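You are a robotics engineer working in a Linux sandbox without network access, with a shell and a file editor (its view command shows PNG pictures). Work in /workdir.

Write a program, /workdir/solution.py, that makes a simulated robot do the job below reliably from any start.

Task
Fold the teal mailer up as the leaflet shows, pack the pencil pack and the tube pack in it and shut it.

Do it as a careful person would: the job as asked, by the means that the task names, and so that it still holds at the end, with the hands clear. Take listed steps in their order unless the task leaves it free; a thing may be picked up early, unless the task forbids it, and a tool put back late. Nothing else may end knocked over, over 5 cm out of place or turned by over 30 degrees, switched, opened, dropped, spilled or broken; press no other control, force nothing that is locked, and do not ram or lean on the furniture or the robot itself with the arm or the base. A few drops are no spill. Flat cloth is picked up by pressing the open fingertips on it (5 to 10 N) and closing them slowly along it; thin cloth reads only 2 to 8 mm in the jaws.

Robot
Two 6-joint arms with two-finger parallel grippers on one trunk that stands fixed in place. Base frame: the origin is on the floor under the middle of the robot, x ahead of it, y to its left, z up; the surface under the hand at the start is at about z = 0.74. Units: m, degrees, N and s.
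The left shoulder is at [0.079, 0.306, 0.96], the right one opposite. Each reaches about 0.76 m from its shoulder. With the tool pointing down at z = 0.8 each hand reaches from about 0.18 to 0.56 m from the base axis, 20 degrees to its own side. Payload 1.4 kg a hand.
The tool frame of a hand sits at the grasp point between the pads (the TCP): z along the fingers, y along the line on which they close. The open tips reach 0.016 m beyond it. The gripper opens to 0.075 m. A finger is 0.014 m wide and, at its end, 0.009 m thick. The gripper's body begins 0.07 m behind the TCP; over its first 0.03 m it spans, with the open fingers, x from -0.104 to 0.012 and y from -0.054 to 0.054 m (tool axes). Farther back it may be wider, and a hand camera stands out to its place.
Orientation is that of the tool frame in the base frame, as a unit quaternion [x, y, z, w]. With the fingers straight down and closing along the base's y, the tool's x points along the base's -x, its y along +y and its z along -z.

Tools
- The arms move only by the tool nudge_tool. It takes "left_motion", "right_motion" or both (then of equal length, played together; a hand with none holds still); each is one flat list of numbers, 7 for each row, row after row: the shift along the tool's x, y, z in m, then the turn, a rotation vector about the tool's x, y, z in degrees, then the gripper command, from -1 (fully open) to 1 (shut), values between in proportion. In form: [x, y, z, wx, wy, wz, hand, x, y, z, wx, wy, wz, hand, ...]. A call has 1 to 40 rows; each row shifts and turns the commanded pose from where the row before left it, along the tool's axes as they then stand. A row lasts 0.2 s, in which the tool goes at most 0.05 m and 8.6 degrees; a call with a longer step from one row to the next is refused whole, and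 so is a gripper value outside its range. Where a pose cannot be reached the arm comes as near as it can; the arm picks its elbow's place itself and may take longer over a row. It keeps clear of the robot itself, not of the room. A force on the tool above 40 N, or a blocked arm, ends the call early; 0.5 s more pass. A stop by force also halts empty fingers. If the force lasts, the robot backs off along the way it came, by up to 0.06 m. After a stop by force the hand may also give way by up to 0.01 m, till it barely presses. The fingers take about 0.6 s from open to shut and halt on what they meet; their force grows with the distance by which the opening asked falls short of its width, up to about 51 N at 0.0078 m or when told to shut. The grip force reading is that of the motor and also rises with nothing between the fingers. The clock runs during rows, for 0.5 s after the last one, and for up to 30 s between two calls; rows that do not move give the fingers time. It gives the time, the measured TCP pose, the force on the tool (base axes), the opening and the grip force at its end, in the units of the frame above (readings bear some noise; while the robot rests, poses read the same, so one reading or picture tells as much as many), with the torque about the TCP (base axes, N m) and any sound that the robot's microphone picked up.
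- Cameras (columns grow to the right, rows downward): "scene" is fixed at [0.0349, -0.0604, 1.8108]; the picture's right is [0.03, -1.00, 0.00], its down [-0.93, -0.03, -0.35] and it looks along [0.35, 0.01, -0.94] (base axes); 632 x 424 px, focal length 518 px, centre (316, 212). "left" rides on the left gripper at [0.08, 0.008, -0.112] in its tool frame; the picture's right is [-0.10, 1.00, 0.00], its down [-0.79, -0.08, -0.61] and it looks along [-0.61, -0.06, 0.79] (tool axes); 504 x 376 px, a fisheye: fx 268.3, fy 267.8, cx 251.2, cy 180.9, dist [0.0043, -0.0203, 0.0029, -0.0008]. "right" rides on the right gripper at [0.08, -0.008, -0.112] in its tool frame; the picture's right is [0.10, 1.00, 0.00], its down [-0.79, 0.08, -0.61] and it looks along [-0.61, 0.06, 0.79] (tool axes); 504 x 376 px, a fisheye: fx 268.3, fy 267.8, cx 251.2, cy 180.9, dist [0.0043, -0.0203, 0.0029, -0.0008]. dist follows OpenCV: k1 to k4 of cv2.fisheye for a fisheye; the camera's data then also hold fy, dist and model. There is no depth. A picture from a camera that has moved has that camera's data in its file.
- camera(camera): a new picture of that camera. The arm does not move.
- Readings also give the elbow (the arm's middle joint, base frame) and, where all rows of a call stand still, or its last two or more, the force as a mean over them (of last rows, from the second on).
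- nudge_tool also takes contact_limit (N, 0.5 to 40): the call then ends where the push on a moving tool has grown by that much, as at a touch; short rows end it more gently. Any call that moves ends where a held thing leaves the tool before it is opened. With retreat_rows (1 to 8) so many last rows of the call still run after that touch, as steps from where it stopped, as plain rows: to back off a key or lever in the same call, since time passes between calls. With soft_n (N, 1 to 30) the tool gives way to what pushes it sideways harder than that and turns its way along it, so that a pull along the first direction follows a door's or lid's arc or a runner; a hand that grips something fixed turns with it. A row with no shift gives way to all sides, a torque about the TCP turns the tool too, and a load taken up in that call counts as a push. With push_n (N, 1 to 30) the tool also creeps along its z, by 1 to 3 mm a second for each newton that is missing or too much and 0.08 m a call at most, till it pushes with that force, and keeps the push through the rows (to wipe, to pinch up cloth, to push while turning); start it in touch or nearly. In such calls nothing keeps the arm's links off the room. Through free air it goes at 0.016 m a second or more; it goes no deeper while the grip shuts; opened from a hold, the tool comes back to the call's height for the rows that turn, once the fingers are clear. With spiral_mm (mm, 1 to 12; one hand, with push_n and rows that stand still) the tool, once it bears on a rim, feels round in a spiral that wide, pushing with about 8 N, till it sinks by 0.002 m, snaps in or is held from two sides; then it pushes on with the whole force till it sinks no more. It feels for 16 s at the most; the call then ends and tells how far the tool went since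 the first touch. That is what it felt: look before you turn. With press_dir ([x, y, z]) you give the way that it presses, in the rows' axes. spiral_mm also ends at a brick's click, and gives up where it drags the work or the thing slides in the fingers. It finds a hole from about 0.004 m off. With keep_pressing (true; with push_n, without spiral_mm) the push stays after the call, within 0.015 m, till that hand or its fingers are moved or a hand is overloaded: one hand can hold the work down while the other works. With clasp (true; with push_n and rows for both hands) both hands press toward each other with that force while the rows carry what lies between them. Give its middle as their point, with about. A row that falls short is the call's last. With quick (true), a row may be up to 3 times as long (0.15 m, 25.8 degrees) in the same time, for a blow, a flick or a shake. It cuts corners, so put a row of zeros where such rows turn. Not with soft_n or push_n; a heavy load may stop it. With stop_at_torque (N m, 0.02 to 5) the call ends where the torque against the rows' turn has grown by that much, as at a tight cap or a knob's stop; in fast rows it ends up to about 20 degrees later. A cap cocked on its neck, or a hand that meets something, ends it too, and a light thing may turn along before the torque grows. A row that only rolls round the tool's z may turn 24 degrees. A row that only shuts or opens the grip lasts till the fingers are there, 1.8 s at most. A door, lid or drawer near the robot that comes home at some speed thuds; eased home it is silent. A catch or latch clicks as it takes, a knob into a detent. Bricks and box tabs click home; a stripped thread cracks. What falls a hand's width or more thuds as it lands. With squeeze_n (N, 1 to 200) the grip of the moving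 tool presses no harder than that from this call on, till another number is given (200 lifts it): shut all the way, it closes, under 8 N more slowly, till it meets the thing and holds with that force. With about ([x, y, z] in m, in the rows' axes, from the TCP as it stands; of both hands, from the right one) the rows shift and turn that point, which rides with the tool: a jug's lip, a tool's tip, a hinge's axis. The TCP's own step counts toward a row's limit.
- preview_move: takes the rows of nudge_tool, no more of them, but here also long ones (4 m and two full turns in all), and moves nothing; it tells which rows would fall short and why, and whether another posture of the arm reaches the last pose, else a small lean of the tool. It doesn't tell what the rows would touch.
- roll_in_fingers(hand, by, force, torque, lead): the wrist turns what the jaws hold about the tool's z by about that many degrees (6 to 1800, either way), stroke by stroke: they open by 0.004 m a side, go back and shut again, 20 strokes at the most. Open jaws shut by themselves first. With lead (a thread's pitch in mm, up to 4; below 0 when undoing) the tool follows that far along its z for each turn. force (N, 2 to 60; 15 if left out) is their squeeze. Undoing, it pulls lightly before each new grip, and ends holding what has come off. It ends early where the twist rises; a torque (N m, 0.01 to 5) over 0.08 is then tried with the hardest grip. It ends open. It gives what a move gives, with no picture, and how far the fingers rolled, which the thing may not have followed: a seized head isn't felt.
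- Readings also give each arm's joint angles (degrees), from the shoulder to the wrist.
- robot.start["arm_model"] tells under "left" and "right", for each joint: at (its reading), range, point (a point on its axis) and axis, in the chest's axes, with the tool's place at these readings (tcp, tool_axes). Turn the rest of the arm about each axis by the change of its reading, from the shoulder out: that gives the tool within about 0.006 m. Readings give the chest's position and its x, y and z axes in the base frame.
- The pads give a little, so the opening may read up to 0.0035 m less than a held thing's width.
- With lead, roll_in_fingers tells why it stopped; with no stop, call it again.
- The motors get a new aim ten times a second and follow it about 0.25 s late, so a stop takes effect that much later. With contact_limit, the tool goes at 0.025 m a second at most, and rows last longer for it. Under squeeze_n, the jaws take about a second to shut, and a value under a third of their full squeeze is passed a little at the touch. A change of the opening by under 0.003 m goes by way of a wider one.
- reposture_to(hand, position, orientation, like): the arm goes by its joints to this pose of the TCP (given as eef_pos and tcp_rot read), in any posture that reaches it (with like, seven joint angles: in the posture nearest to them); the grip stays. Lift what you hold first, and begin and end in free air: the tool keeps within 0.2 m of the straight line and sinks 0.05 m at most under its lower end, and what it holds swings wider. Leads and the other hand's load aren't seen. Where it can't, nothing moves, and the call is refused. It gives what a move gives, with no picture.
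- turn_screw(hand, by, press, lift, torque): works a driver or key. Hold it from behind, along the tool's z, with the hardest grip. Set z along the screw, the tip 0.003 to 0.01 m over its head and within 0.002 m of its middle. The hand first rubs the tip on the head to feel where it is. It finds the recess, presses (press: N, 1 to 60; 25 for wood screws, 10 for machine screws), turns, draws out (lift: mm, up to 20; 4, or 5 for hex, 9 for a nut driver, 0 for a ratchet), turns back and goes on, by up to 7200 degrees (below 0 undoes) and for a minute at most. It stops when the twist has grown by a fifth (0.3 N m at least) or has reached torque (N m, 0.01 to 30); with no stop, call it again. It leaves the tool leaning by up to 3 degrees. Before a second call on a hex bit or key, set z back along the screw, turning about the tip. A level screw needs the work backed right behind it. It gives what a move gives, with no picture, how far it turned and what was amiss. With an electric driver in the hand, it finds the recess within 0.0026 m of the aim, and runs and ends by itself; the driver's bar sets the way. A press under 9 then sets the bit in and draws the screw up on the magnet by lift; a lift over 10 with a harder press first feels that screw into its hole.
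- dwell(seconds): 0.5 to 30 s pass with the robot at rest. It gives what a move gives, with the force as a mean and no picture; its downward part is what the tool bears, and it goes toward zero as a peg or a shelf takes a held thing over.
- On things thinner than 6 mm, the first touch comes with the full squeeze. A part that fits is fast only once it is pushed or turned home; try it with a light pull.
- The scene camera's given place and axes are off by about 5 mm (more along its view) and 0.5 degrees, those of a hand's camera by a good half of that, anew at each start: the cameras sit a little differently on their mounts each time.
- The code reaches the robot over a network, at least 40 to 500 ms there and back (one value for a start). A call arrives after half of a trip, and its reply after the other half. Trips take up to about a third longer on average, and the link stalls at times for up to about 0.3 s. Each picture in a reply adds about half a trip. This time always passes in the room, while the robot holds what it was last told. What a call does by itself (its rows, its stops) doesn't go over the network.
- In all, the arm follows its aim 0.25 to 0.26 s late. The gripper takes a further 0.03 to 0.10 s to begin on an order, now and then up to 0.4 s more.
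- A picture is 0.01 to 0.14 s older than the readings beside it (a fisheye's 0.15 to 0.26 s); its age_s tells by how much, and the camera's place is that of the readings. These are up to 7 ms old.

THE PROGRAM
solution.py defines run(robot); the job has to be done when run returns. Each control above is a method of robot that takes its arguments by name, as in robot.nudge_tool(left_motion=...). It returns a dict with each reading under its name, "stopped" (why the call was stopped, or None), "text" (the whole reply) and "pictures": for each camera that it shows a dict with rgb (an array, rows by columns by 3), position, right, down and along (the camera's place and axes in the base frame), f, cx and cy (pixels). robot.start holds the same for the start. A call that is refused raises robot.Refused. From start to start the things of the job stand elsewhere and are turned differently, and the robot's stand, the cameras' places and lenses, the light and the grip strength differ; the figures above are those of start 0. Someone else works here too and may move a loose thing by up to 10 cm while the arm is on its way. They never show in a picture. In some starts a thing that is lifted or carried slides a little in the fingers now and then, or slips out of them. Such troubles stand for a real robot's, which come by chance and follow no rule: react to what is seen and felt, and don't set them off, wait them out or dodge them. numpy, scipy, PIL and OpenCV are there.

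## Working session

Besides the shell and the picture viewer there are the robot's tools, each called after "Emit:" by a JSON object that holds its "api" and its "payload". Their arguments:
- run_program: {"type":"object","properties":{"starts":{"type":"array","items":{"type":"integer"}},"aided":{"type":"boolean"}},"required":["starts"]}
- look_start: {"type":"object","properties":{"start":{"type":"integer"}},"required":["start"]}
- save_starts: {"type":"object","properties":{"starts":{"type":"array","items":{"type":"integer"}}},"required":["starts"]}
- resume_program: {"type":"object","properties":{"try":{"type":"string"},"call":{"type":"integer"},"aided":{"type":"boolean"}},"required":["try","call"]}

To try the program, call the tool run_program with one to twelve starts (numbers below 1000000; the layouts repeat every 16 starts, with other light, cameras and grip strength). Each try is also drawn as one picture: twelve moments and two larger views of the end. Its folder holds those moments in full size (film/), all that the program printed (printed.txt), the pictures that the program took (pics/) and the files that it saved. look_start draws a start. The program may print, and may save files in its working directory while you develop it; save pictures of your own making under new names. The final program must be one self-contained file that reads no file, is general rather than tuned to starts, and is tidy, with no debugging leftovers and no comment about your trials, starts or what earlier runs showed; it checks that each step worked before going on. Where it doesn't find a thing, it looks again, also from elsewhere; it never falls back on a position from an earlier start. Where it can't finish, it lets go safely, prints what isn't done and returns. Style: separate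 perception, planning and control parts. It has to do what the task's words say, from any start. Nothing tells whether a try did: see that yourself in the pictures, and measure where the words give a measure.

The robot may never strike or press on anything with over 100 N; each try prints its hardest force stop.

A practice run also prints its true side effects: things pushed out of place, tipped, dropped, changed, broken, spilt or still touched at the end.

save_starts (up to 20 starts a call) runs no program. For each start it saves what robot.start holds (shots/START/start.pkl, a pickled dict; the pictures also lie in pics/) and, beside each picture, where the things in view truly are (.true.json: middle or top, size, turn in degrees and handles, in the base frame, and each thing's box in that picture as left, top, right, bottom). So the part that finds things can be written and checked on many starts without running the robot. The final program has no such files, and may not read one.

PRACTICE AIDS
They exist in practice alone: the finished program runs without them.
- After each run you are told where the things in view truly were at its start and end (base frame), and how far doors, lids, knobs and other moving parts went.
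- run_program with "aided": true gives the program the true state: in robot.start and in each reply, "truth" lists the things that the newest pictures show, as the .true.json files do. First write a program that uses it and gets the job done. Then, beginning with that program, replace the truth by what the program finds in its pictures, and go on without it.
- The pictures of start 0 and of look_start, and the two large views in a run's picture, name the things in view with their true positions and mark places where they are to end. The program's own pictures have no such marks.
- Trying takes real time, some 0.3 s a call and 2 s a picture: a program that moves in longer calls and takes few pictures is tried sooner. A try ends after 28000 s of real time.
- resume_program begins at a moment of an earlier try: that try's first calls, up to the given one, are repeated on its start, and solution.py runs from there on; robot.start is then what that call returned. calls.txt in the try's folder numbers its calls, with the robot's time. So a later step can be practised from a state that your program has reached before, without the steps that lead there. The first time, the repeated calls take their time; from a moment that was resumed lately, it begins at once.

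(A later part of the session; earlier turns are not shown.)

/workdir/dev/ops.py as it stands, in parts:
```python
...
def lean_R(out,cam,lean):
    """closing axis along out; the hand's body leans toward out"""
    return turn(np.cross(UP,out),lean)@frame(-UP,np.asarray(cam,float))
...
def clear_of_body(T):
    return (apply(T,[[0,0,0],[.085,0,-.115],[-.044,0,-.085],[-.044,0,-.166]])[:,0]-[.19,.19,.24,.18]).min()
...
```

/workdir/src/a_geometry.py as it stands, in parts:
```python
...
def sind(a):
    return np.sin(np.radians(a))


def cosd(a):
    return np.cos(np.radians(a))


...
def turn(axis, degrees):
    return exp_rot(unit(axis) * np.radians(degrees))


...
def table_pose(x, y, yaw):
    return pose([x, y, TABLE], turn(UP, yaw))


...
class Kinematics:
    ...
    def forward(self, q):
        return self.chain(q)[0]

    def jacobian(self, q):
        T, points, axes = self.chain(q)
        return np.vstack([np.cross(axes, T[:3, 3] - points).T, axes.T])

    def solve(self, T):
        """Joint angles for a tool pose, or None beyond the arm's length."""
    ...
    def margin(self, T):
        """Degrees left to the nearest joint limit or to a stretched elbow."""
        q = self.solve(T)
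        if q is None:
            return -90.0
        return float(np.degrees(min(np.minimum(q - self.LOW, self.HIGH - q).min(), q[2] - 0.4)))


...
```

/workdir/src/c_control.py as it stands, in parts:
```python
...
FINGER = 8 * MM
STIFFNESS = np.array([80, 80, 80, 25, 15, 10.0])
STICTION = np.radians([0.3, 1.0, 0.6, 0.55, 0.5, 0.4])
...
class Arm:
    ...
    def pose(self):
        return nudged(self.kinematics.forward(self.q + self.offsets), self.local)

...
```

```bash
cd /workdir; cat src/b_perception.py
```

```text
from a_geometry import *
# ======================================================================================
# Perception
# ======================================================================================


class Picture:
    """A picture with its camera model and the colour channels that the fits use."""

    def __init__(self, data):
        self.rgb = np.asarray(data["rgb"])
        left, _, right = np.linalg.svd(np.column_stack([data["right"], data["down"], data["along"]]))
        self.given = pose(data["position"], left @ right)
        self.focal = np.array([data["f"], data.get("fy", data["f"])], float)
        self.centre = np.array([data["cx"], data["cy"]], float)
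        self.dist = np.array(data["dist"]) if data.get("model") == "fisheye" else None
        colour = cv2.GaussianBlur(self.rgb.astype(np.float32), (0, 0), 0.6)
        self.grey = colour.mean(2)
        self.shade = np.log(self.grey + 12)
        cyan = (colour[..., 1] + colour[..., 2]) / 2
        self.chroma = cyan - colour[..., 0]
        self.teal = self.chroma / (cyan + 12)

    def _stretch(self, t):
        k, t2 = self.dist, t * t
        return 1 + t2 * (k[0] + t2 * (k[1] + t2 * (k[2] + t2 * k[3])))

    def project(self, T, points):
        X = (np.asarray(points, float) - T[:3, 3]) @ T[:3, :3]
        if self.dist is None:
            return X[..., :2] / np.maximum(X[..., 2:], 1e-3) * self.focal + self.centre
        r = np.linalg.norm(X[..., :2], axis=-1, keepdims=True) + 1e-12
        t = np.minimum(np.arctan2(r, X[..., 2:]), 1.7)
        return X[..., :2] / r * t * self._stretch(t) * self.focal + self.centre

    def rays(self, T, pixels):
        m = (np.asarray(pixels, float) - self.centre) / self.focal
        if self.dist is None:
            return unit(np.concatenate([m, np.ones(m.shape[:-1] + (1,))], -1)) @ T[:3, :3].T
        t = d = np.linalg.norm(m, axis=-1, keepdims=True) + 1e-12
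        for _ in range(8):
            t = d / self._stretch(t)
        return np.concatenate([m / d * np.sin(t), np.cos(t)], -1) @ T[:3, :3].T

    def on_level(self, T, pixels, height):
        rays = self.rays(T, pixels)
        return T[:3, 3] + rays * (height - T[2, 3]) / np.minimum(rays[..., 2:], -1e-3)

    @staticmethod
    def read(channel, pixels, outside=0.0):
        return map_coordinates(channel, [pixels[..., 1], pixels[..., 0]], order=1, cval=outside)


def nominal_mount(hand):
    s = SIDE[hand]
    return pose([0.0803, s * 0.0078, -0.1116], frame([-0.6091, -s * 0.0598, 0.7908], np.array([-s * 0.0977, 0.9952, 0])))


def find_mount(picture, hand):
    """Where the camera sits on its gripper, from the outline of the open fingers."""
    outlines = (([[5, 3.33, 18.57], [5, 8.37, -9.78], [5, 27.06, -55]], (8, 8), 1),
                ([[-2.85, 0, 18.57], [-40.74, 2.28, -20], [-60.83, 4.41, -40]], (8, 4), -1),
                ([[4, 0, 18.57], [4, 3.33, 18.57]], (2,), 1))
    points, tangents = [], []
    for s in (1, -1):
        for corners, counts, sense in outlines:
            corners = np.array(corners, float)
            for a, b, count in zip(corners[:-1], corners[1:], counts):
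                for t in np.arange(1, count + 1) / (count + 1):
                    points.append((a + (b - a) * t + [0, 37.5, 0]) * [MM, s * MM, MM])
                    tangents.append(unit((b - a) * sense * s * [1, s, 1]))
    points, tangents = np.array(points), np.array(tangents)
    scale = np.array([3 * MM] * 3 + [np.radians(0.25)] * 3)
    nominal, x = nominal_mount(hand), np.zeros(6)
    for reach in (14, 10, 6, 3, 3):
        T = nudged(nominal, x * scale)
        pixels = picture.project(T, points)
        normals = unit((picture.project(T, points + tangents * MM) - pixels)[:, ::-1] * [1, -1])
        t = np.arange(-reach - 1, reach + 1.01, 0.25)
        profile = picture.read(picture.grey, pixels[:, None] + t[:, None] * normals[:, None])
        rise = profile[:, 8:] - profile[:, :-8]
        best, top = rise.argmax(1), rise.max(1)
        good = (top > 25) & (best > 0) & (best < rise.shape[1] - 1)
        weight = np.maximum(rise - 0.6 * top[:, None], 0) * (abs(np.arange(rise.shape[1]) - best[:, None]) < 8)
        found = pixels + normals * ((weight @ t[4:-4]) / (weight.sum(1) + 1e-9))[:, None]

        def misfit(y):
            gaps = ((picture.project(nudged(nominal, y * scale), points) - found) * normals).sum(1)
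            return np.concatenate([gaps * good / 0.3, y])

        x = least_squares(misfit, x, loss="soft_l1", f_scale=2).x
    return nudged(nominal, x * scale)


def gripper_solids(opening):
    """Convex pieces of a gripper in its tool frame, each as its corner points."""
    finger = np.array([[6, 0, 19], [6, 4, 19], [-5, 0, 19], [-5, 4, 19], [6, 28, -57], [6, 0, -57], [0, 28, -72], [0, 0, -72],
                       [-42, 0, -20], [-42, 10, -20], [-100, 0, -52], [-100, 22, -57]]) * MM
    body = np.array([[x, y, z] for x in (-104, 8) for y in (-52, 52) for z in (-70, -100)]) * MM
    return [(finger + [0, opening / 2, 0]) * [1, s, 1] for s in (1, -1)] + [body]


def robot_mask(picture, camera, arms, own=None):
    """True where the picture is clear of the robot. arms: hand -> (joint angles, tool pose, opening)."""
    hidden = np.zeros(picture.grey.shape, np.uint8)
    for hand, (q, tool, opening) in arms.items():
        drawn = np.zeros_like(hidden)
        for solid in gripper_solids(opening):
            corners = apply(tool, solid)
            filled = np.concatenate([corners, ((corners[:, None] + corners) / 2).reshape(-1, 3)])
            filled = filled[(filled - camera[:3, 3]) @ camera[:3, 2] > -0.01]
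            if len(filled) > 2:
                cv2.fillConvexPoly(drawn, cv2.convexHull(np.round(picture.project(camera, filled)).astype(np.int32)), 1)
        joints = KINEMATICS[hand].chain(q)[1]
        rods = [(joints[5], apply(tool, [-0.044, 0, -0.1]), 0.045), (joints[3], joints[5], 0.05)]
        if hand != own:
            rods += [(joints[1], joints[2], 0.05), (joints[2], joints[3], 0.05),
                     (apply(tool, [0, 0, -0.11]), apply(tool, [0.085, 0, -0.118]), 0.025)]
        for a, b, radius in rods:
            for p in np.linspace(a, b, 10):
                away = p - camera[:3, 3]
                if away @ camera[:3, 2] > 0.02:
                    size = picture.focal[0] * np.arcsin(min(radius / np.linalg.norm(away), 1.0))
                    cv2.circle(drawn, tuple(int(c) for c in picture.project(camera, p)), int(size), 1, -1)
        grow = 7 if hand == own or own is None else 21
        hidden |= cv2.dilate(drawn, np.ones((grow, grow), np.uint8))
    if picture.dist is not None:
        rows, columns = np.indices(hidden.shape)
        hidden[np.hypot(columns - picture.centre[0], rows - picture.centre[1]) > 268] = 1
    hidden[:3], hidden[-3:], hidden[:, :3], hidden[:, -3:] = 1, 1, 1, 1
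    return hidden == 0


def _outline_samples():
    rows = []
    for k, panel in enumerate(PANELS):
        for side, (a, b) in enumerate(zip(panel.outline, np.roll(panel.outline, -1, 0))):
            count = max(1, int(np.linalg.norm(b - a) / (4 * MM)))
            for t in (np.arange(count) + 0.5) / count:
                p = a + (b - a) * t
                beyond = p + panel.normals[side] * MM
                joined = [j for j, other in enumerate(PANELS) if side in panel.creases and j != k
                          and (PARENT[j] == k or PARENT[k] == j) and other.contains(beyond)]
                if not (panel.name == "front" and abs(p[0]) < 12 * MM and p[1] < -0.1):
                    rows.append((k, p, panel.along[side], panel.normals[side], joined[0] if joined else -1))
    return [np.array(column) for column in zip(*rows)]


EDGE_PANEL, EDGE_POINT, EDGE_ALONG, EDGE_NORMAL, EDGE_JOINED = _outline_samples()


def cast(poses, eye, rays):
    """For rays from the eye, the distance to each panel's near face (infinite where it is missed)."""
    depth = np.full((len(rays), len(PANELS)), np.inf)
    for k, (panel, T) in enumerate(zip(PANELS, poses)):
        origin, local = (eye - T[:3, 3]) @ T[:3, :3], rays @ T[:3, :3]
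        t = (np.sign(origin[2]) * CARD / 2 - origin[2]) / (local[:, 2] + 1e-12)
        hit = (t > 0) & panel.contains(origin + t[:, None] * local)
        depth[hit, k] = t[hit]
    return depth


class Outline:
    """The borders of the mailer's teal faces that a camera should see."""

    def __init__(self, picture, camera, poses, clear):
        eye = camera[:3, 3]
        facing = ((eye - poses[:, :3, 3]) * poses[:, :3, 2]).sum(1)
        R, sense = poses[EDGE_PANEL, :3, :3], np.sign(facing)[EDGE_PANEL]
        points = np.einsum("nij,nj->ni", R, EDGE_POINT + np.outer(sense, UP) * CARD / 2) + poses[EDGE_PANEL, :3, 3]
        pixels = picture.project(camera, points)
        outward = picture.project(camera, points + np.einsum("nij,nj->ni", R, EDGE_NORMAL) * MM) - pixels
        along = picture.project(camera, points + np.einsum("nij,nj->ni", R, EDGE_ALONG) * MM) - pixels
        normals = unit(along[:, ::-1] * [1, -1])
        spread = (outward * normals).sum(1)
        normals *= np.sign(spread)[:, None]
        rows = np.arange(len(points))
        inside = cast(poses, eye, picture.rays(camera, pixels - 2 * normals))
        beyond = cast(poses, eye, picture.rays(camera, pixels + 3 * normals))
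        own = inside[rows, EDGE_PANEL]
        open_air = np.isinf(beyond.min(1))
        crease = EDGE_JOINED >= 0
        covered = beyond.min(1) < np.linalg.norm(points - eye, axis=1) - 6 * MM
        keep = np.isfinite(own) & (own <= inside.min(1) + 1e-4) & ~covered & (abs(spread) > 0.05)
        keep &= open_air | ~crease & (beyond.min(1) > own + 8 * MM)
        free = clear.astype(np.float32)
        keep &= (picture.read(free, pixels - 2 * normals) > 0.99) & (picture.read(free, pixels + 2 * normals) > 0.99)
        self.panel, self.points, self.pixels = EDGE_PANEL[keep], points[keep], pixels[keep]
        self.normals, self.open_air, self.crease = normals[keep], open_air[keep], crease[keep]
        self.weight = np.minimum(np.linalg.norm(along[keep], axis=1), 1.0) * np.where(self.crease, 0.4, 1.0)
        moved = picture.project(camera, self.points[:, None] + np.eye(3) * 1e-5) - self.pixels[:, None]
        self.gain = np.einsum("nij,nj->ni", moved, self.normals) / 1e-5

    def response(self, picture, clear, reach):
        """How much each place on each border's normal looks like the end of a teal face."""
        t = np.arange(-reach - 3, reach + 3.01, 0.5)
        line = self.pixels[:, None] + t[:, None] * self.normals[:, None]
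        teal, chroma, shade = (picture.read(c, line) for c in (picture.teal, picture.chroma, picture.shade))
        free = picture.read(clear.astype(np.float32), line)[:, 6:-6] > 0.99
        inner, outer = teal[:, 2:-10], np.minimum(teal[:, 8:-4], teal[:, 11:-1])
        fall = (chroma[:, 4:-8] - chroma[:, 8:-4]) / (np.maximum(chroma[:, 2:-10], 0) + 8)
        ends = np.clip(fall, 0, 1) * np.clip((inner - outer) / 0.25, 0, 1)
        step = np.clip(abs(shade[:, 4:-8] - shade[:, 8:-4]) * 1.5, 0, 0.5) * ~self.open_air[:, None]
        strength = np.maximum(ends, step) * np.clip((np.minimum(inner, teal[:, :-12]) - 0.15) / 0.1, 0, 1)
        return t[6:-6], strength * free


class Belief:
    """Gaussian belief about the mailer's place and creases, and the errors of arms and scene camera."""

    PLACE, ANGLES, SCENE, SIZE = slice(0, 6), slice(6, 22), slice(34, 40), 46
    JOINTS = {"left": slice(22, 28), "right": slice(28, 34)}
    LOCAL = slice(40, 46)
    LOCAL_SPREAD = np.array([2.5 * MM] * 3 + [np.radians(0.5)] * 3)

    def __init__(self):
        self.x = np.zeros(self.SIZE)
        spread = np.zeros(self.SIZE)
        spread[self.PLACE] = [0.02, 0.02, 0.3 * MM, 0.002, 0.002, 0.1]
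        spread[self.ANGLES] = np.radians(0.3)
        spread[22:34] = np.radians([1, 1.5, 1.5, 2, 1.5, 1.5] * 2)
        spread[self.SCENE] = [5 * MM, 5 * MM, 10 * MM] + [np.radians(0.5)] * 3
        spread[self.LOCAL] = self.LOCAL_SPREAD
        self.P = np.diag(spread ** 2)

    def place(self, x=None):
        p = (self.x if x is None else x)[self.PLACE]
        return pose(p[:3] + [0, 0, TABLE], exp_rot([p[3], p[4], 0]) @ exp_rot([0, 0, p[5]]))

    def angle(self, name):
        return float(np.degrees(self.x[self.ANGLES][INDEX[name] - 1]))

    def _loosen(self, k, value, spread):
        self.x[k] = value
        self.P[k, :], self.P[:, k] = 0, 0
        self.P[k, k] = spread ** 2

    def expect_angle(self, name, degrees, spread):
        self._loosen(self.ANGLES.start + INDEX[name] - 1, np.radians(degrees), np.radians(spread))

    def expect_place(self, M, shift, degrees):
        values = (M[0, 3], M[1, 3], 0, 0, 0, np.radians(yaw_of(M)))
        for k, spread in enumerate((shift, shift, 0.3 * MM, 0.004, 0.004, np.radians(degrees))):
            self._loosen(k, values[k], spread)

    def disturb(self, shift, degrees):
        for k, spread in ((0, shift), (1, shift), (5, np.radians(degrees))):
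            self.P[k, k] += spread ** 2

    def tool(self, hand, q, x=None):
        x = self.x if x is None else x
        return nudged(KINEMATICS[hand].forward(q + x[self.JOINTS[hand]]), x[self.LOCAL])


class Sighting:
    """One picture, explained by the belief's state."""

    def __init__(self, belief, picture, arms, hand=None, mount=None):
        self.belief, self.picture, self.hand, self.mount = belief, picture, hand, mount
        self.q = arms[hand][0] if hand else None
        for k, spread in zip(range(belief.LOCAL.start, belief.SIZE), belief.LOCAL_SPREAD):
            belief._loosen(k, 0.0, spread)
        seen = {h: (q + belief.x[belief.JOINTS[h]], belief.tool(h, q), opening) for h, (q, opening) in arms.items()}
        self.clear = robot_mask(picture, self.camera(belief.x), seen, hand)

    def camera(self, x):
        if self.hand:
            return self.belief.tool(self.hand, self.q, x) @ self.mount
        return nudged(self.picture.given, x[Belief.SCENE])

    def outline(self, x):
        """The visible borders at state x, and how far each moves across itself per unit of the state."""
        b, camera = self.belief, self.camera(x)
        poses = panel_poses(b.place(x), x[b.ANGLES])
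        o = Outline(self.picture, camera, poses, self.clear)

        def about(origin):
            return np.hstack([o.gain, np.cross(o.points - origin, o.gain)])

        J = np.zeros((len(o.points), b.SIZE))
        J[:, b.PLACE] = about(b.place(x)[:3, 3])
        for k, panel in enumerate(PANELS[1:], 1):
            moment = np.cross(o.points - apply(poses[k], panel.hinge), o.gain)
            J[:, b.ANGLES.start + k - 1] = moment @ (poses[k][:3, :3] @ panel.axis) * CARRIED[o.panel, k - 1]
        if self.hand:
            J[:, b.LOCAL] = -about(b.tool(self.hand, self.q, x)[:3, 3])
            J[:, b.JOINTS[self.hand]] = J[:, b.LOCAL] @ KINEMATICS[self.hand].jacobian(self.q + x[b.JOINTS[self.hand]])
        else:
            J[:, b.SCENE] = -about(camera[:3, 3])
        return o, J

    def search(self, x, random, trials=150):
        """The best of many guesses, each built by trusting a few edges in turn."""
        o, J = self.outline(x)
        if len(J) < 10:
            return x
        P0 = self.belief.P
        reach = float(np.clip(np.ceil(2.5 * np.sqrt(((J @ P0) * J).sum(1).max())), 4, 70))
        t, strength = o.response(self.picture, self.clear, reach)
        peaks = strength * (strength >= np.roll(strength, 1, 1)) * (strength >= np.roll(strength, -1, 1)) * (strength > 0.2)
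        wide = cv2.GaussianBlur(cv2.dilate(np.minimum(strength * 2, 1).astype(np.float32), np.ones((1, 3))), (9, 1), 2)
        rows, best, best_score = np.arange(len(J)), x, -np.inf
        information = np.linalg.inv(P0)
        for _ in range(trials):
            d, P = self.belief.x - x, P0.copy()
            for _ in range(14):
                variance = ((J @ P) * J).sum(1) + 1
                i = random.choice(len(J), p=np.minimum(variance, 30) / np.minimum(variance, 30).sum())
                odds = peaks[i] * np.exp(-0.5 * (t - J[i] @ d) ** 2 / variance[i])
                if random.random() * (odds.sum() + 0.03) < odds.sum():
                    gain = P @ J[i] / variance[i]
                    d = d + gain * (random.choice(t, p=odds / odds.sum()) - J[i] @ d)
                    P -= np.outer(gain, gain) * variance[i]
            column = np.clip(np.round((J @ d - t[0]) * 2).astype(int), 0, len(t) - 1)
            off = x + d - self.belief.x
            score = wide[rows, column] @ o.weight - 0.5 * off @ information @ off
            if score > best_score:
                best, best_score = x + d, score
        return best

    def refine(self, x, widths=(4, 3, 2, 1.5, 1, 1)):
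        """Pull the borders onto the nearest edges; gives the state, its covariance and each border's match."""
        information = np.linalg.inv(self.belief.P)
        for width in widths:
            o, J = self.outline(x)
            t, strength = o.response(self.picture, self.clear, 3 * width + 1)
            best = (strength * np.exp(-0.5 * (t / (1.5 * width)) ** 2)).argmax(1)
            top = strength[np.arange(len(J)), best]
            near = np.maximum(strength - 0.6 * top[:, None], 0) * (abs(t - t[best][:, None]) <= 1.5)
            gap = near @ t / (near.sum(1) + 1e-9)
            found = np.clip(top * 4 - 0.4, 0, 1)
            d = np.zeros(len(x))
            for _ in range(3):
                match = found / (1 + ((gap - J @ d) / width) ** 2)
                w = match * o.weight / 1.5 ** 2
                A = information + J.T @ (J * w[:, None])
                d = np.linalg.solve(A, J.T @ (w * gap) + information @ (self.belief.x - x))
            x = x + d
        return x, np.linalg.inv(A), o, match

    def fit(self, random):
        x = self.refine(self.search(self.belief.x, random), (4, 3))[0]
        return self.refine(self.search(x, random, 60))
```

```bash
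cd /workdir; cat dev/lab.py dev/ops.py dev/viz.py solution.py; cat runs/034_start6/printed.txt | tail -60
```

```text
"""dev harness: logs, prints truth"""
import sys,pickle; sys.path.insert(0,'/workdir/dev')
from viz import *
from c_control import *
class Spy:
    def __init__(s,r): s.r=r; s.start=r.start; s.n=0; s.ang={}; s.M=None; s.tilt=0; s.things={}; s.last=r.start; s.log=[]; s.note(r.start); s.Refused=r.Refused
    def note(s,res):
        s.fresh=set()
        for t in res.get('truth',[]):
            n=t['name'].replace('teal mailer ',''); s.things[n]=t
            if n in NAMES: s.ang[NAMES[n]]=t['now']; s.fresh.add(NAMES[n])
            if n=='teal mailer': s.M=table_pose(*t['centre'][:2],t['yaw']); s.tilt=t['tilt']; s.z=t['centre'][2]
        if 'left_eef_pos' in res: s.last=res
    def __getattr__(s,k):
        def call(**kw):
            res=getattr(s.r,k)(**kw); s.n+=1; s.note(res)
            if 'sound' in res or 'heard' in res.get('text',''): print('   SOUND',[(k,v) for k,v in res.items() if 'sound' in k or 'heard' in k])
            if k=='camera': s.log.append(dict(n=s.n,cam=kw['camera'],pic=res['pictures'][kw['camera']],state={k:v for k,v in s.last.items() if k not in('text','pictures','truth')},ang=dict(s.ang),fresh=s.fresh,M=s.M,tilt=s.tilt,things=dict(s.things)))
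            return res
        return call
f0=lambda v:'['+' '.join('%.0f'%x for x in v)+']'
class Lab(Rig):
    def __init__(g,robot,state=None):
        g.spy=Spy(robot); super().__init__(g.spy); g.views=[]; g.cheat=True
        if state:
            d=pickle.load(open(state,'rb')); g.belief.x,g.belief.P,g.mounts=d['x'],d['P'],d['mounts']
            for h,a in g.arms.items(): a.local,a.drift,a.told,a.way=d[h]
            for k,v in d['ang'].items(): g.spy.ang.setdefault(k,v)
            g.spy.n=d['n']; g.spy.M=d['M'] if g.spy.M is None else g.spy.M
    def mark(g,name):
        pickle.dump(dict(x=g.belief.x,P=g.belief.P,mounts=g.mounts,ang=g.spy.ang,n=g.spy.n,M=g.spy.M,**{h:(a.local,a.drift,a.told,a.way) for h,a in g.arms.items()}),open(name+'.st','wb')); print('MARK',name,g.spy.n)
    def truth_prior(g):
        g.belief.expect_place(g.spy.M,.001,.6)
        for k,v in g.spy.ang.items(): g.belief.expect_angle(k,v,1.5 if k in g.spy.fresh or abs(v)<1 else 8)
    def look(g,c):
        if g.cheat:
            pic=Picture(g.robot.camera(camera=c)['pictures'][c]); g.truth_prior()
            s=Sighting(g.belief,pic,{h:(a.q,a.width) for h,a in g.arms.items()},*((c,g.mounts[c]) if c in HANDS else ()))
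            x,P,o,m=s.fit(g.random); g.accept(s,x,P)
        else: s,o,m=super().look(c)
        print('   look',c,len(m),'%.2f'%(m>.4).mean(),'local',f0(g.belief.x[40:43]*1e3),np.degrees(g.belief.x[43:]).round(1))
        Image.fromarray(overlay(s,g.belief.x,o,m,1.25 if c in HANDS else 1,'%d'%g.spy.n)).save('v%03d.png'%g.spy.n)
        return s,o,m
    @property
    def M(g): return g.spy.M if g.cheat else g.belief.place()
    def st(g,tag,hands='lr',only=None):
        s=g.spy; M=s.M; out=[]
        for h,a in g.arms.items():
            if h[0] in hands:
                p=a.way.point; now=apply(inverse(M)@a.pose,p); want=apply(inverse(M)@a.way.T,p)
                out.append('|%s%s e%s F%s w%.0f'%(h[0].upper(),f0(now*1e3),f0((now-want)*1e3),f0(M[:3,:3].T@a.force),a.width*1e3))
        ang=' '.join('%s=%.0f%s'%(k,v,'' if k in s.fresh else '*') for k,v in sorted(s.ang.items()) if (abs(v)>1.5 if only is None else any(o in k for o in only)))
        print(s.n,tag,'t%.0f'%s.last['time'],f0([*M[:2,3]*1e3,yaw_of(M)])+('' if not s.tilt else 'tilt%d'%s.tilt),ang,*out)
    def snap(g,c,name=None):
        Image.fromarray(g.robot.camera(camera=c)['pictures'][c]['rgb']).save((name or 's%03d'%g.spy.n)+'.png')
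    def save(g): pickle.dump(dict(log=g.spy.log,mounts=g.mounts),open('log.pkl','wb'))
def lab(robot,fn,state=None):
    g=Lab(robot,state)
    try: fn(g)
    except Setback as e: print('SETBACK',e); g.st('end')
    finally: g.save()
from lab import *
def lean_R(out,cam,lean):
    """closing axis along out; the hand's body leans toward out"""
    return turn(np.cross(UP,out),lean)@frame(-UP,np.asarray(cam,float))
def ysign(out,cam): return np.sign(frame(-UP,np.asarray(cam,float))[:,1]@out)
def toward_robot(M,axis):
    axis=np.asarray(axis,float); return axis*-np.sign((M[:3,:3]@axis)[0])
def here(g,h,M,point): return apply(inverse(M)@g.arms[h].pose,point)
def park(g,*hands,z=.93):
    g.move({h:g.arms[h].swing(Way(pose([.30,.36*SIDE[h],z],frame(-UP,-EX)))) for h in hands})
def goto(g,h,way,rise=0.):
    g.move({h:g.arms[h].swing(way)})
def drag(g,h,p,cam,M1,N=16,op=.062):
    M=g.M; R=frame(-UP,np.asarray(cam,float)); p=np.array(p,float); pt=np.array([0,0,TIP])
    g.move({h:g.arms[h].swing(reach(M,p+[0,0,.07],R,opening=op))+[reach(M,p+[0,0,.03],R)]}); g.look(h); M=g.M
    g.move({h:[reach(M,p+[0,0,.008],R),reach(M,p+[0,0,.003],R,force=[0,0,-N])]},shift=.008); g.st('press',h[0])
    n=steps(M@pose(p),M1@pose(p),.06,25); sgn=np.sign(wrap(yaw_of(M1)-yaw_of(M)))
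    for k in range(n):
        w=here(g,h,M,pt)[2]; ways=[]
        for t in (k+np.arange(1,6)/5)/n:
            Mk=between(M,M1,t); v=Mk[:3,:3].T@(apply(Mk,p)-apply(between(M,M1,t-.01),p)); om=np.radians(wrap(yaw_of(M1)-yaw_of(M)))*.01*.06
            d=np.hypot(np.linalg.norm(v),om)+1e-9
            ways.append(reach(Mk,p+[0,0,w],R,force=v/d*.37*N+[0,0,-N],torque=UP*om/d*.06*.37*N))
        g.move({h:ways},shift=.012,degrees=5); g.st('drag',h[0])
    T=g.arms[h].pose; g.move({h:[Way(T,force=[0,0,-N/2]),Way(T),Way(shifted(T,[0,0,.07]))]},shift=.015); g.st('up',h[0])
def pinch(g,h,p,out,length,amax=42,N=27,S=9,a0=-3.5,cam=None):
    M=g.M; out=np.array(out,float); cam=toward_robot(M,np.cross(out,UP)) if cam is None else cam; d=OPEN
    p=np.array(p,float)+out*(length+.006-d-FINGER); sg=ysign(out,cam)
    pt=lambda dd: np.array([0,-sg*(dd/2+FINGER),TIP])
    def P(a,w,N=0,dd=d,op=None,q=None): return reach(M,(p if q is None else q)+[0,0,w],lean_R(out,cam,-a),pt(dd),dd if op is None else op,[0,0,-N])
    arm=g.arms[h]; now=lambda: here(g,h,M,pt(arm.width))
    g.move({h:arm.swing(P(a0,.07))+[P(a0,.022)]}); g.look(h); M=g.M
    g.move({h:P(a0,.010)},shift=.004); p-=(now()-p)*[1,1,0]*.7
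    g.move({h:P(a0,.003,1)},shift=.002); g.st('touch',h[0])
    q=now(); g.move({h:[P(a0,0,N/2,q=q),P(a0,0,N,q=q)]}); g.st('press',h[0])
    g.move({h:P(a0,0,N,d-.005,length-.002,now())},squeeze_n=S,hold=4); g.st('squeeze',h[0])
    for a in np.linspace(a0,amax,5)[1:]:
        g.move({h:P(a,0,N,arm.width,length-.006,now())},degrees=3); g.st('lift',h[0])
    q=now()
    g.move({h:[P(amax,0,N*.6,arm.width,length-.006,q),P(amax,0,N*.6,arm.width,d,q)]},hold=3,squeeze_n=200)
    g.move({h:[P(amax,0,0,q=q),P(amax,.004,q=q),P(amax-5,.025,q=q),P(0,.08,q=q)]},shift=.02); g.st('open',h[0])
def holder(g,h,p,out,lean=35,N=20,cam=None,look=True):
    """closed fingers press at p, the hand leaning toward out"""
    M=g.M; out=np.array(out,float); cam=toward_robot(M,np.cross(out,UP)) if cam is None else cam; p=np.array(p,float)
    R=lean_R(out,cam,lean); pt=np.array([0,ysign(out,cam)*FINGER,TIP]); p=p+out*FINGER*cosd(lean)
    g.move({h:g.arms[h].swing(reach(M,p+[0,0,.09],R,pt,0))+[reach(M,p+[0,0,.03],R,pt,0)]})
    if look: g.look(h); M=g.M
    g.move({h:reach(M,p+[0,0,.003],R,pt,0,[0,0,-2])},shift=.006)
    g.move({h:reach(M,here(g,h,M,pt),R,pt,0,[0,0,-N])}); g.st('hold',h[0])
def lift_off(g,h,up=.03,back=.08):
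    a=g.arms[h]; T=a.pose
    return [Way(T,point=a.way.point),Way(shifted(T,UP*up)),Way(shifted(T,UP*up-T[:3,2]*back))]
class Sweeper:
    def __init__(s,g,h,hinge,out,cam=None):
        s.g,s.h,s.M,s.out=g,h,g.M,np.array(out,float); s.hinge=np.array(hinge,float)+[0,0,.0015]
        s.cam=toward_robot(s.M,np.cross(s.out,UP)) if cam is None else cam; s.pt=np.array([0,-ysign(s.out,s.cam)*FINGER,TIP])
    def at(s,x,w,lean,F=(0,0)): return reach(s.M,s.hinge+s.out*x+UP*w,lean_R(s.out,s.cam,lean),s.pt,0,s.out*F[0]+UP*F[1])
    def polar(s,r,a,lean,F=0,Fr=0): return s.at(r*cosd(a),r*sind(a),lean,(-F*sind(a)-Fr*cosd(a),F*cosd(a)-Fr*sind(a)))
    def now(s):
        d=here(s.g,s.h,s.g.M,s.pt)-s.hinge; return 'r%.0f a%.0f'%(np.hypot(d@s.out,d[2])*1e3,np.degrees(np.arctan2(d[2],d@s.out))%360)
def clear_of_body(T):
    return (apply(T,[[0,0,0],[.085,0,-.115],[-.044,0,-.085],[-.044,0,-.166]])[:,0]-[.19,.19,.24,.18]).min()
GRIPS=np.array([(s*u,v,3) for s in (1,-1) for u,v in ((60,25),(60,-25),(55,-80),(55,80),(45,160),(40,232),(106,78),(106,-78),(117,28),(117,-28),(182,22),(182,-22),(100,170))])*MM
def drag_R(h,p):
    home=unit((KINEMATICS[h].shoulder-p)*[1,1,0]+[0,.15*SIDE[h],0]); return lean_R(home,np.cross(home,UP)*-SIDE[h],22)
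def plan_drag(M,M1):
    n=12; path=[between(M,M1,k/n) for k in range(n+1)]; far={}
    for h in HANDS:
        for i,p in enumerate(GRIPS):
            R=drag_R(h,apply(M,p)); k=0
            for Mk in path:
                q=apply(Mk,p); T=pose(q-R[:,2]*TIP,R)
                if q[0]<.32 or KINEMATICS[h].margin(T)<12 or clear_of_body(T)<.025 or (k==0 and KINEMATICS[h].margin(shifted(T,UP*.08))<5): break
                k+=1
            far[h,i]=k
    best=None
    for i,a in enumerate(GRIPS):
        for j,b in enumerate(GRIPS):
            k=min(far['left',i],far['right',j]); d=np.array([apply(Mk,a)-apply(Mk,b) for Mk in path[:k]]).reshape(-1,3)
            ok=d[:,1]>.13; k=k if ok.all() else int(ok.argmin())
            if k>1:
                sc=k+min(np.linalg.norm(a-b),.25)*3
                if best is None or sc>best[0]: best=(sc,path[k-1],a,b)
    return best
def drag2(g,M1,N=8):
    M=g.M; _,M2,a,b=plan_drag(M,M1); P={'left':a,'right':b}; R={h:drag_R(h,apply(M,P[h])) for h in HANDS}; I=np.eye(4); print('drag',a,b,yaw_of(M2))
    pt={h:np.array([0,FINGER*-np.sign(R[h][2,1]),TIP]) for h in HANDS}
    W=lambda h,Mk,w,F=(0,0,0): reach(I,apply(Mk,P[h])+UP*w,R[h],pt[h],0,F)
    g.move({h:g.arms[h].swing(W(h,M,.08))+[W(h,M,.03)] for h in HANDS})
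    for h in HANDS: g.look(h)
    M=g.M
    g.move({h:[W(h,M,.004),W(h,M,0,-UP*N)] for h in HANDS},shift=.008); g.st('press')
    n=max(steps(M@pose(P[h]),M2@pose(P[h]),.018,40) for h in HANDS)
    for k in range(n+1):
        ways={}; A,B=between(M,M2,k/n),between(M,M2,min(k+1,n)/n)
        for h in HANDS:
            now=here(g,h,I,pt[h]); step=apply(B,P[h])-apply(A,P[h]); lag=(apply(A,P[h])-now)*[1,1,0]
            F=unit(apply(B,P[h])-apply(between(M,M2,min(k,n-1)/n),P[h]))*.4*N+200*lag
            ways[h]=reach(I,now+step,R[h],pt[h],0,F-UP*N)
            if k%2==0: print('      ',h[0],'lag',f0(lag*1e3),'F',f0(-g.arms[h].force),end='')
        g.move(ways,shift=.01)
        if k%2==0: print('',f0([*g.M[:2,3]*1e3,yaw_of(g.M)]),f0([*B[:2,3]*1e3,yaw_of(B)]))
    g.move({h:lift_off(g,h,.06,.02) for h in HANDS},shift=.02); g.st('up')
import sys; sys.path.insert(0,'/workdir/src')
from b_perception import *
from PIL import Image
np.set_printoptions(precision=4,suppress=True,linewidth=200)
def overlay(s,x,o=None,match=None,scale=2,text=''):
    if o is None: o,_=s.outline(x); match=np.ones(len(o.pixels))
    im=s.picture.rgb.copy(); edge=cv2.Canny(s.clear.astype(np.uint8)*255,50,100)>0; im[edge]=(90,90,255)
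    im=cv2.resize(im,None,fx=scale,fy=scale,interpolation=cv2.INTER_CUBIC)
    for p,m,c in zip(o.pixels,match,o.crease):
        cv2.circle(im,tuple(int(round(a)) for a in (p+.5)*scale-.5),1,((255,255,0) if not c else (255,255,255)) if m>.4 else (255,0,0),-1)
    cv2.putText(im,text,(4,14),0,.5,(255,255,0)); return im
def sheet(ims,cols,out):
    h=max(i.shape[0] for i in ims); w=max(i.shape[1] for i in ims); S=np.zeros((h*((len(ims)+cols-1)//cols),w*cols,3),np.uint8)
    for k,i in enumerate(ims): S[k//cols*h:k//cols*h+i.shape[0],k%cols*w:k%cols*w+i.shape[1]]=i
    Image.fromarray(S).save(out)
def read_q(r,h): return np.radians(np.array(r[h+'_joint angles'])[[0,1,3,4,5,6]])
def read_T(r,h): return pose(r[h+'_eef_pos'],Rotation.from_quat(r[h+'_tcp_rot']).as_matrix())
def arms_of(r): return {h:(KINEMATICS[h].solve(read_T(r,h)),r[h+'_gripper_width']) for h in HANDS}
NAMES={'front wall':'front','back wall':'back','lid':'lid','tuck flap':'tuck'}
for a,t in (('right','+'),('left','-')):
    NAMES.update({f'{a} front ear':'front ear'+t,f'{a} back ear':'back ear'+t,f'{a} lid wing':'wing'+t,f'{a} outer wall':'outer'+t,f'{a} wall top':'top'+t,f'{a} inner wall':'inner'+t})
import sys; sys.path.insert(0,'/workdir/dev')
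from ops import *
def job(g):
    g.look('scene'); h='left'; a=g.arms[h]; I=np.eye(4); log=[]
    for lean,N in ((0,8),(22,8),(0,4)):
        p=apply(g.M,[-.03,.02,.003]); home=unit((KINEMATICS[h].shoulder-p)*[1,1,0]); tan=np.cross(home,UP)
        R=lean_R(home,-tan,lean); pt=np.array([0,FINGER*-np.sign(R[2,1])*(lean>0),TIP])
        g.move({h:a.swing(reach(I,p+UP*.04,R,pt,0))}); g.look(h)
        g.move({h:[reach(I,p+UP*.004,R,pt),reach(I,p,R,pt,0,-UP*N)]},shift=.008)
        print('lean',lean,N)
        for dr,dt in ((0,0),(.03,0),(.06,0),(.03,0),(0,0),(-.03,0),(0,0),(0,.03),(0,.06),(0,.03),(0,0),(0,-.03),(0,0)):
            g.move({h:reach(I,p+home*dr+tan*dt,R,pt,0,-UP*N)},shift=.01)
            B=np.array([home,tan,UP]); qc=a.kinematics.solve(a.told); d=qc-a.q; W=np.linalg.solve(a.kinematics.jacobian(a.q).T,d*STIFFNESS)
            print('  cmd',f0([dr*1e3,dt*1e3]),'tip',f0(B@(here(g,h,I,pt)-p)*1e3),'on card',f0(here(g,h,g.M,pt)*1e3),'F',(B@-a.force).round(1),'model',(B@W[:3]).round(1),'defl',np.degrees(d).round(1))
        g.move({h:lift_off(g,h,.04,0)})
def run(robot): lab(robot,job)
   look scene 373 0.97 local [0 0 0] [0. 0. 0.]
   look left 214 0.95 local [-0 1 -0] [-0.2  0.   0. ]
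lean 0 8
  cmd [0 0] tip [5 -0 -3] on card [-33 16 0] F [-3.5 -0.9 -9.9] model [ -9.6  -0.1 -11.1] defl [ 0.2  3.7  1.  -0.6  1.5  0.5]
  cmd [30 0] tip [13 2 -2] on card [-37 15 1] F [ 3.8  0.5 -7.9] model [ 2.8  0.9 -0.9] defl [-0.4  1.4  1.6  3.8  1.5 -0.4]
  cmd [60 0] tip [43 1 -2] on card [-45 7 1] F [ 5.3 -1.  -2.8] model [ 7.1  1.1 -0.6] defl [-0.5  1.   1.8  3.4  1.5 -0.7]
  cmd [30 0] tip [43 -1 -3] on card [-42 6 0] F [-2.8 -2.  -8.5] model [-15.7   0.3 -11. ] defl [ 0.2  3.4 -0.  -1.3  1.5  0.4]
  cmd [0 0] tip [42 -1 -2] on card [-41 7 1] F [ -6.1  -1.8 -10. ] model [-17.5  -0.3 -16.1] defl [ 0.6  3.6 -0.7 -6.9  1.4  0.7]
  cmd [-30 0] tip [20 -2 -2] on card [-37 11 1] F [-7.2 -0.5 -9.4] model [  2.7  -1.8 -17.4] defl [ 0.5  3.2  0.3 -9.3  1.5  1.4]
  cmd [0 0] tip [20 1 -2] on card [-40 13 1] F [ 1.3  0.4 -8.9] model [15.6 -1.1 -9.9] defl [-0.   1.5  1.4 -4.1  1.4  0.4]
  cmd [0 30] tip [20 8 -3] on card [-43 14 -0] F [-4.6  4.4 -9. ] model [-13.7   6.3 -11.1] defl [-1.6  3.1 -0.  -2.9  4.5  0. ]
  cmd [0 60] tip [17 32 -3] on card [-47 20 0] F [-2.9  4.  -5.6] model [-22.6   9.5 -10.4] defl [-1.8  3.4 -0.5 -2.3  5.4 -0.1]
  cmd [0 30] tip [15 28 -2] on card [-42 18 1] F [ 0.1 -0.2 -8.5] model [ 5.4 -2.7 -8.2] defl [ 0.6  1.7  0.9 -2.7  2.4  0.9]
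  cmd [0 0] tip [11 17 -2] on card [-38 16 1] F [-1.2 -4.1 -9.9] model [12.7 -6.1 -8.6] defl [ 1.6  1.7  1.6 -2.4 -0.4  0.9]
  cmd [0 -30] tip [5 -7 -2] on card [-33 14 1] F [ 1.5 -2.5 -6.9] model [ 6.  -5.4 -7.8] defl [ 1.7  2.   1.4 -1.2 -1.8  0.9]
  cmd [0 0] tip [6 -2 -3] on card [-38 18 0] F [-1.7  0.7 -6.9] model [-4.4  2.7 -9.9] defl [-0.8  3.1  1.1 -0.9  1.  -0.4]
   look left 195 0.97 local [-1 -1 -1] [ 0.1 -0.  -0.3]
lean 22 8
  cmd [0 0] tip [8 -1 -5] on card [-34 13 -2] F [ -2.7   0.5 -11.5] model [ -4.8   0.6 -11.9] defl [-0.1  3.5  1.3  0.8  1.3 -0. ]
  cmd [30 0] tip [23 -1 -3] on card [-37 10 -0] F [ 2.7 -0.8 -2.1] model [5.  1.1 2.4] defl [-0.4  0.6  1.6  4.2  1.2 -1.2]
  cmd [60 0] tip [55 -1 -3] on card [-47 -1 -0] F [ 2.5  0.4 -1.8] model [4.3 1.2 2.8] defl [-0.4  0.5  1.5  3.9  1.1 -0.9]
  cmd [30 0] tip [53 -3 -6] on card [-44 -2 -3] F [ -7.5  -1.1 -14.6] model [-12.7  -0.9 -18.1] defl [ 0.4  4.   0.  -2.2  2.2  0.4]
  cmd [0 0] tip [27 -3 -6] on card [-40 4 -3] F [ -8.3  -0.5 -14.9] model [-16.6  -1.6 -17.9] defl [ 0.7  4.3 -0.3 -2.4  2.8  0.8]
  cmd [-30 0] tip [-4 -2 -6] on card [-36 10 -3] F [ -7.   -2.  -13.6] model [-13.2  -2.1 -17.2] defl [ 0.8  4.3  0.2 -2.9  3.   0.9]
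  cmd [0 0] tip [-4 -1 -4] on card [-37 10 -1] F [ 2.8  0.2 -3.7] model [ 5.  -0.3  0.4] defl [-0.2  1.   1.7  3.6  2.1 -0.2]
  cmd [0 30] tip [1 12 -5] on card [-43 13 -2] F [-1.6  3.6 -5.3] model [-8.8  5.1 -5.9] defl [-1.2  2.7  0.6  3.1  4.3 -0.6]
  cmd [0 60] tip [6 33 -6] on card [-48 16 -3] F [-1.8  4.3 -6.2] model [-9.3  7.1 -7.5] defl [-1.7  2.7  0.3  1.7  5.6 -1. ]
  cmd [0 30] tip [5 28 -5] on card [-44 15 -2] F [-0.7 -1.4 -9. ] model [ 3.9 -3.5 -3.6] defl [0.6 1.3 1.5 1.4 3.  0.6]
  cmd [0 0] tip [2 18 -4] on card [-39 13 -1] F [ 0.6 -3.4 -6.7] model [ 3.8 -5.4 -4.2] defl [ 1.5  1.6  1.6  1.7 -0.8  0.4]
  cmd [0 -30] tip [-1 -12 -3] on card [-34 8 -0] F [-0.1 -3.1 -7. ] model [ 2.9 -4.6 -4. ] defl [ 1.4  1.7  1.6  2.2 -1.2  0.2]
  cmd [0 0] tip [0 -7 -5] on card [-38 11 -2] F [-1.3  1.7 -7. ] model [-8.6  3.4 -6.6] defl [-0.7  2.9  0.8  3.1  1.8 -1.2]
   look left 211 0.94 local [1 0 0] [-0.3 -0.  -0. ]
lean 0 4
  cmd [0 0] tip [5 0 -2] on card [-33 16 1] F [ 1.7 -1.1 -7.2] model [-9.9 -0.6 -7. ] defl [ 0.4  2.5  0.4 -0.6  1.1  0.7]
  cmd [30 0] tip [23 1 -1] on card [-41 8 2] F [ 3.6 -0.1 -1.1] model [ 6.3  0.4 -0.2] defl [-0.3  0.3  0.9  1.4  1.1 -0.3]
  cmd [60 0] tip [52 1 -1] on card [-53 -7 2] F [ 2.1 -0.6 -0.6] model [11.4 -0.2  0.4] defl [-0.2 -0.1  1.4  1.2  1.2 -0.4]
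  cmd [30 0] tip [51 -2 -2] on card [-50 -8 1] F [-5.  -1.1 -4.9] model [-17.2   0.1  -8.7] defl [ 0.3  2.3 -0.9 -2.9  1.1  0.6]
  cmd [0 0] tip [21 -2 -2] on card [-42 1 1] F [-4.5  1.  -3.2] model [ 4.4 -1.1 -9.3] defl [ 0.2  1.7  0.5 -4.2  1.2  0.8]
  cmd [-30 0] tip [-8 -2 -2] on card [-35 11 1] F [-6.5 -0.6 -5.2] model [-7.9 -0.2 -8.5] defl [ 0.2  2.1  0.1 -3.9  1.1  0.9]
  cmd [0 0] tip [-6 0 -1] on card [-39 11 2] F [ 4.3  0.8 -2. ] model [20.3 -0.3 -1.4] defl [-0.4  0.1  1.6  0.6  1.1 -0.1]
  cmd [0 30] tip [2 21 -3] on card [-54 16 0] F [-2.8  2.2 -3.6] model [-23.8   5.8  -3.9] defl [-1.   2.2 -0.5  0.7  1.8 -0.5]
  cmd [0 60] tip [5 50 -2] on card [-67 26 1] F [-3.5  1.9 -3.4] model [-15.9   5.6  -5. ] defl [-0.9  2.1 -0.1 -0.4  2.2 -0.1]
  cmd [0 30] tip [2 38 -1] on card [-59 24 2] F [ 1.2 -1.7 -2.1] model [29.9 -7.6 -3.6] defl [ 1.1 -0.1  1.9 -1.3  0.6  0.8]
  cmd [0 0] tip [0 8 -1] on card [-49 18 2] F [ 1.9 -1.4 -2. ] model [30.2 -5.3 -3.5] defl [ 1.  -0.1  2.  -1.1  0.2  0.7]
  cmd [0 -30] tip [0 -20 -1] on card [-37 11 2] F [ 2.3 -1.6 -2.6] model [16.8 -3.2 -3.2] defl [ 1.   0.4  1.3 -0.6 -0.3  0.5]
  cmd [0 0] tip [3 -4 -2] on card [-48 15 1] F [-2.2  1.4 -1.5] model [-24.9   3.7  -4.3] defl [-0.7  2.4 -0.5  0.7  1.2 -0.4]
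```

View /workdir/start0/pics/000_scene.png

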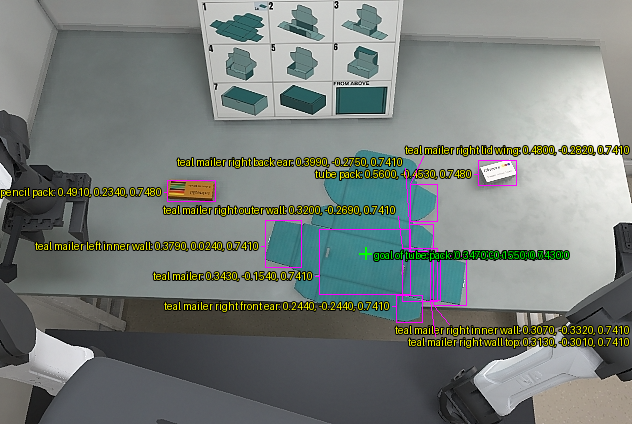

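```bash
cd /workdir
python3 - <<'E'
import json
d=json.load(open('/workdir/shots/11/pics/'+[f for f in __import__('os').listdir('/workdir/shots/11/pics') if 'scene' in f and 'true' in f][0]))
d=d if isinstance(d,list) else d.get('things',d)
for t in d[:6]: print(t)
E
sed -i 's/STIFFNESS = np.array(\[80, 80, 80, 25, 15, 10.0\])/STIFFNESS = np.array([80, 80, 80, 10, 10, 10.0])/' src/c_control.py
cat > dev/feas.py <<'E'
import sys; sys.path.insert(0,'/workdir/dev')
from ops import *
LAY={0:(.343,-.154,-101),1:(.432,.087,-90),2:(.414,0,67),3:(.352,0,-92),4:(.532,-.037,60),5:(.521,-.236,157),6:(.419,-.023,-88),7:(.317,.066,-131),8:(.302,-.113,-81),9:(.497,.101,-133),10:(.434,.147,-73),11:(.42,-.096,-115),12:(.364,-.069,-70),13:(.47,-.169,135),14:(.467,-.059,139),15:(.437,-.029,108)}
FLAP={'front':((0,-.0515),(0,-1),.058,(-.05,.05)),'tuck':((0,.209),(0,1),.051,(-.035,0,.035)),'inner+':((.153,0),(1,0),.0565,(-.03,.03)),'inner-':((-.153,0),(-1,0),.0565,(-.03,.03)),
 'wing+':((.077,.17),(1,0),.048,(0,)),'wing-':((-.077,.17),(-1,0),.048,(0,))}
def ease(h,T,F=(0,0,0)):
    K=KINEMATICS[h]; m=K.margin(T)
    if m<0: return m
    q=K.solve(T); F=np.array(F,float); qc=q+K.jacobian(q).T@np.r_[F,np.cross(T[:3,2]*TIP,F)]/STIFFNESS
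    Tc=K.forward(qc)
    return min(m,np.degrees(np.minimum(qc-K.LOW,K.HIGH-qc).min()),clear_of_body(Tc)*1e3,clear_of_body(T)*1e3)
def tool(M,p,out,cam,lean,beta=0):
    R=lean_R(out,cam,lean)@turn(EY,beta); return M@pose(p-R[:,2]*TIP,R)
def options(M,name,N=18):
    H,o,L,al=FLAP[name]; H=np.r_[H,0]; o=np.r_[o,0.]; ax=np.cross(o,UP); res=[]
    for h in HANDS:
        for s in (1,-1):
            for a in al:
                p=H+ax*a
                mp=min([ease(h,tool(M,p+o*.02,o,ax*s,l),-UP*N) for l in (3,-20,-38)]+[ease(h,tool(M,p+o*.02+UP*.07,o,ax*s,0))])
                mc=max((min(ease(h,tool(M,p+(o*cosd(t)+UP*sind(t))*.04,o,ax*s,90-t,b)) for t in (40,65,90)),b) for b in (-25,0,25))
                res.append((mp,mc[0],h,s,a,mc[1]))
    return max(r[0] for r in res),max(r[1] for r in res)
if __name__=='__main__':
    for k,l in LAY.items():
        M=table_pose(*l); print(k,l,' '.join('%s %d/%d'%(n,*options(M,n)) for n in FLAP))
E
python3 dev/feas.py
```

```text
{'name': 'teal mailer', 'centre': [0.42, -0.096, 0.741], 'size': [0.176, 0.103, 0.003], 'yaw': -115.0, 'tilt': 0, 'foot_top_z': [0.74, 0.743], 'box': [305, 211, 385, 271]}
{'name': 'pencil pack', 'centre': [0.562, 0.269, 0.748], 'size': [0.1, 0.04, 0.017], 'yaw': -137.0, 'tilt': 0, 'foot_top_z': [0.74, 0.757], 'box': [173, 187, 214, 224]}
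{'name': 'teal mailer inside', 'top': [0.424, -0.098, 0.743], 'size': [0.132, 0.076], 'yaw': -115.0}
{'name': 'tube pack', 'centre': [0.618, -0.369, 0.748], 'size': [0.072, 0.038, 0.017], 'yaw': 166.0, 'tilt': 0, 'foot_top_z': [0.74, 0.757], 'box': [429, 137, 446, 166]}
{'name': 'teal mailer right inner wall', 'centre': [0.343, -0.26, 0.741], 'handles': [[0.334, -0.279, 0.741]], 'moves': 'turns', 'axis': [-0.9, 0.43, 0.0], 'pivot': [0.355, -0.234, 0.741], 'now': -0.0, 'shut_open': [90.0, 0.0], 'box': [401, 240, 433, 283]}
{'name': 'teal mailer right wall top', 'centre': [0.356, -0.232, 0.741], 'moves': 'turns', 'axis': [-0.9, 0.43, 0.0], 'pivot': [0.358, -0.228, 0.741], 'now': -0.0, 'shut_open': [90.0, 0.0], 'box': [398, 239, 411, 277]}
0 (0.343, -0.154, -101) front 19/-10 tuck 13/-90 inner+ 44/37 inner- 25/50 wing+ 0/39 wing- -30/-27
1 (0.432, 0.087, -90) front 5/30 tuck -90/-90 inner+ -12/50 inner- 33/36 wing+ -90/-28 wing- -90/35
2 (0.414, 0, 67) front 18/-18 tuck -4/-15 inner+ 27/34 inner- 12/39 wing+ -5/19 wing- -27/-18
3 (0.352, 0, -92) front 11/-7 tuck -90/-90 inner+ 26/38 inner- 28/38 wing+ -90/49 wing- -90/47
4 (0.532, -0.037, 60) front -22/-90 tuck 14/22 inner+ -61/-50 inner- -7/38 wing+ 28/33 wing- 24/24
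5 (0.521, -0.236, 157) front 17/-17 tuck 35/35 inner+ 13/39 inner- -90/-90 wing+ 8/31 wing- 18/-90
6 (0.419, -0.023, -88) front -2/17 tuck -90/-90 inner+ 25/39 inner- 13/45 wing+ -90/27 wing- -90/17
7 (0.317, 0.066, -131) front 12/0 tuck 20/13 inner+ -36/-25 inner- 37/24 wing+ -5/24 wing- -58/10
8 (0.302, -0.113, -81) front -11/-36 tuck 16/-90 inner+ 43/32 inner- 20/20 wing+ 9/37 wing- -39/48
9 (0.497, 0.101, -133) front -59/29 tuck -90/-90 inner+ 25/34 inner- -26/-90 wing+ -90/15 wing- -90/-90
10 (0.434, 0.147, -73) front 10/41 tuck -90/-90 inner+ -3/43 inner- 33/39 wing+ -90/-90 wing- -90/44
11 (0.42, -0.096, -115) front 16/43 tuck -90/-90 inner+ 25/38 inner- -58/37 wing+ -90/52 wing- -90/-49
12 (0.364, -0.069, -70) front 13/0 tuck -90/-90 inner+ 39/33 inner- 3/25 wing+ -61/36 wing- -90/46
13 (0.47, -0.169, 135) front 19/-61 tuck 28/24 inner+ 35/32 inner- -15/-90 wing+ 20/-15 wing- 38/0
14 (0.467, -0.059, 139) front -61/34 tuck 20/28 inner+ 26/33 inner- -26/-90 wing+ 25/-6 wing- 36/1
15 (0.437, -0.029, 108) front 7/-90 tuck -4/-16 inner+ 4/38 inner- 28/34 wing+ -26/-5 wing- 9/28
```

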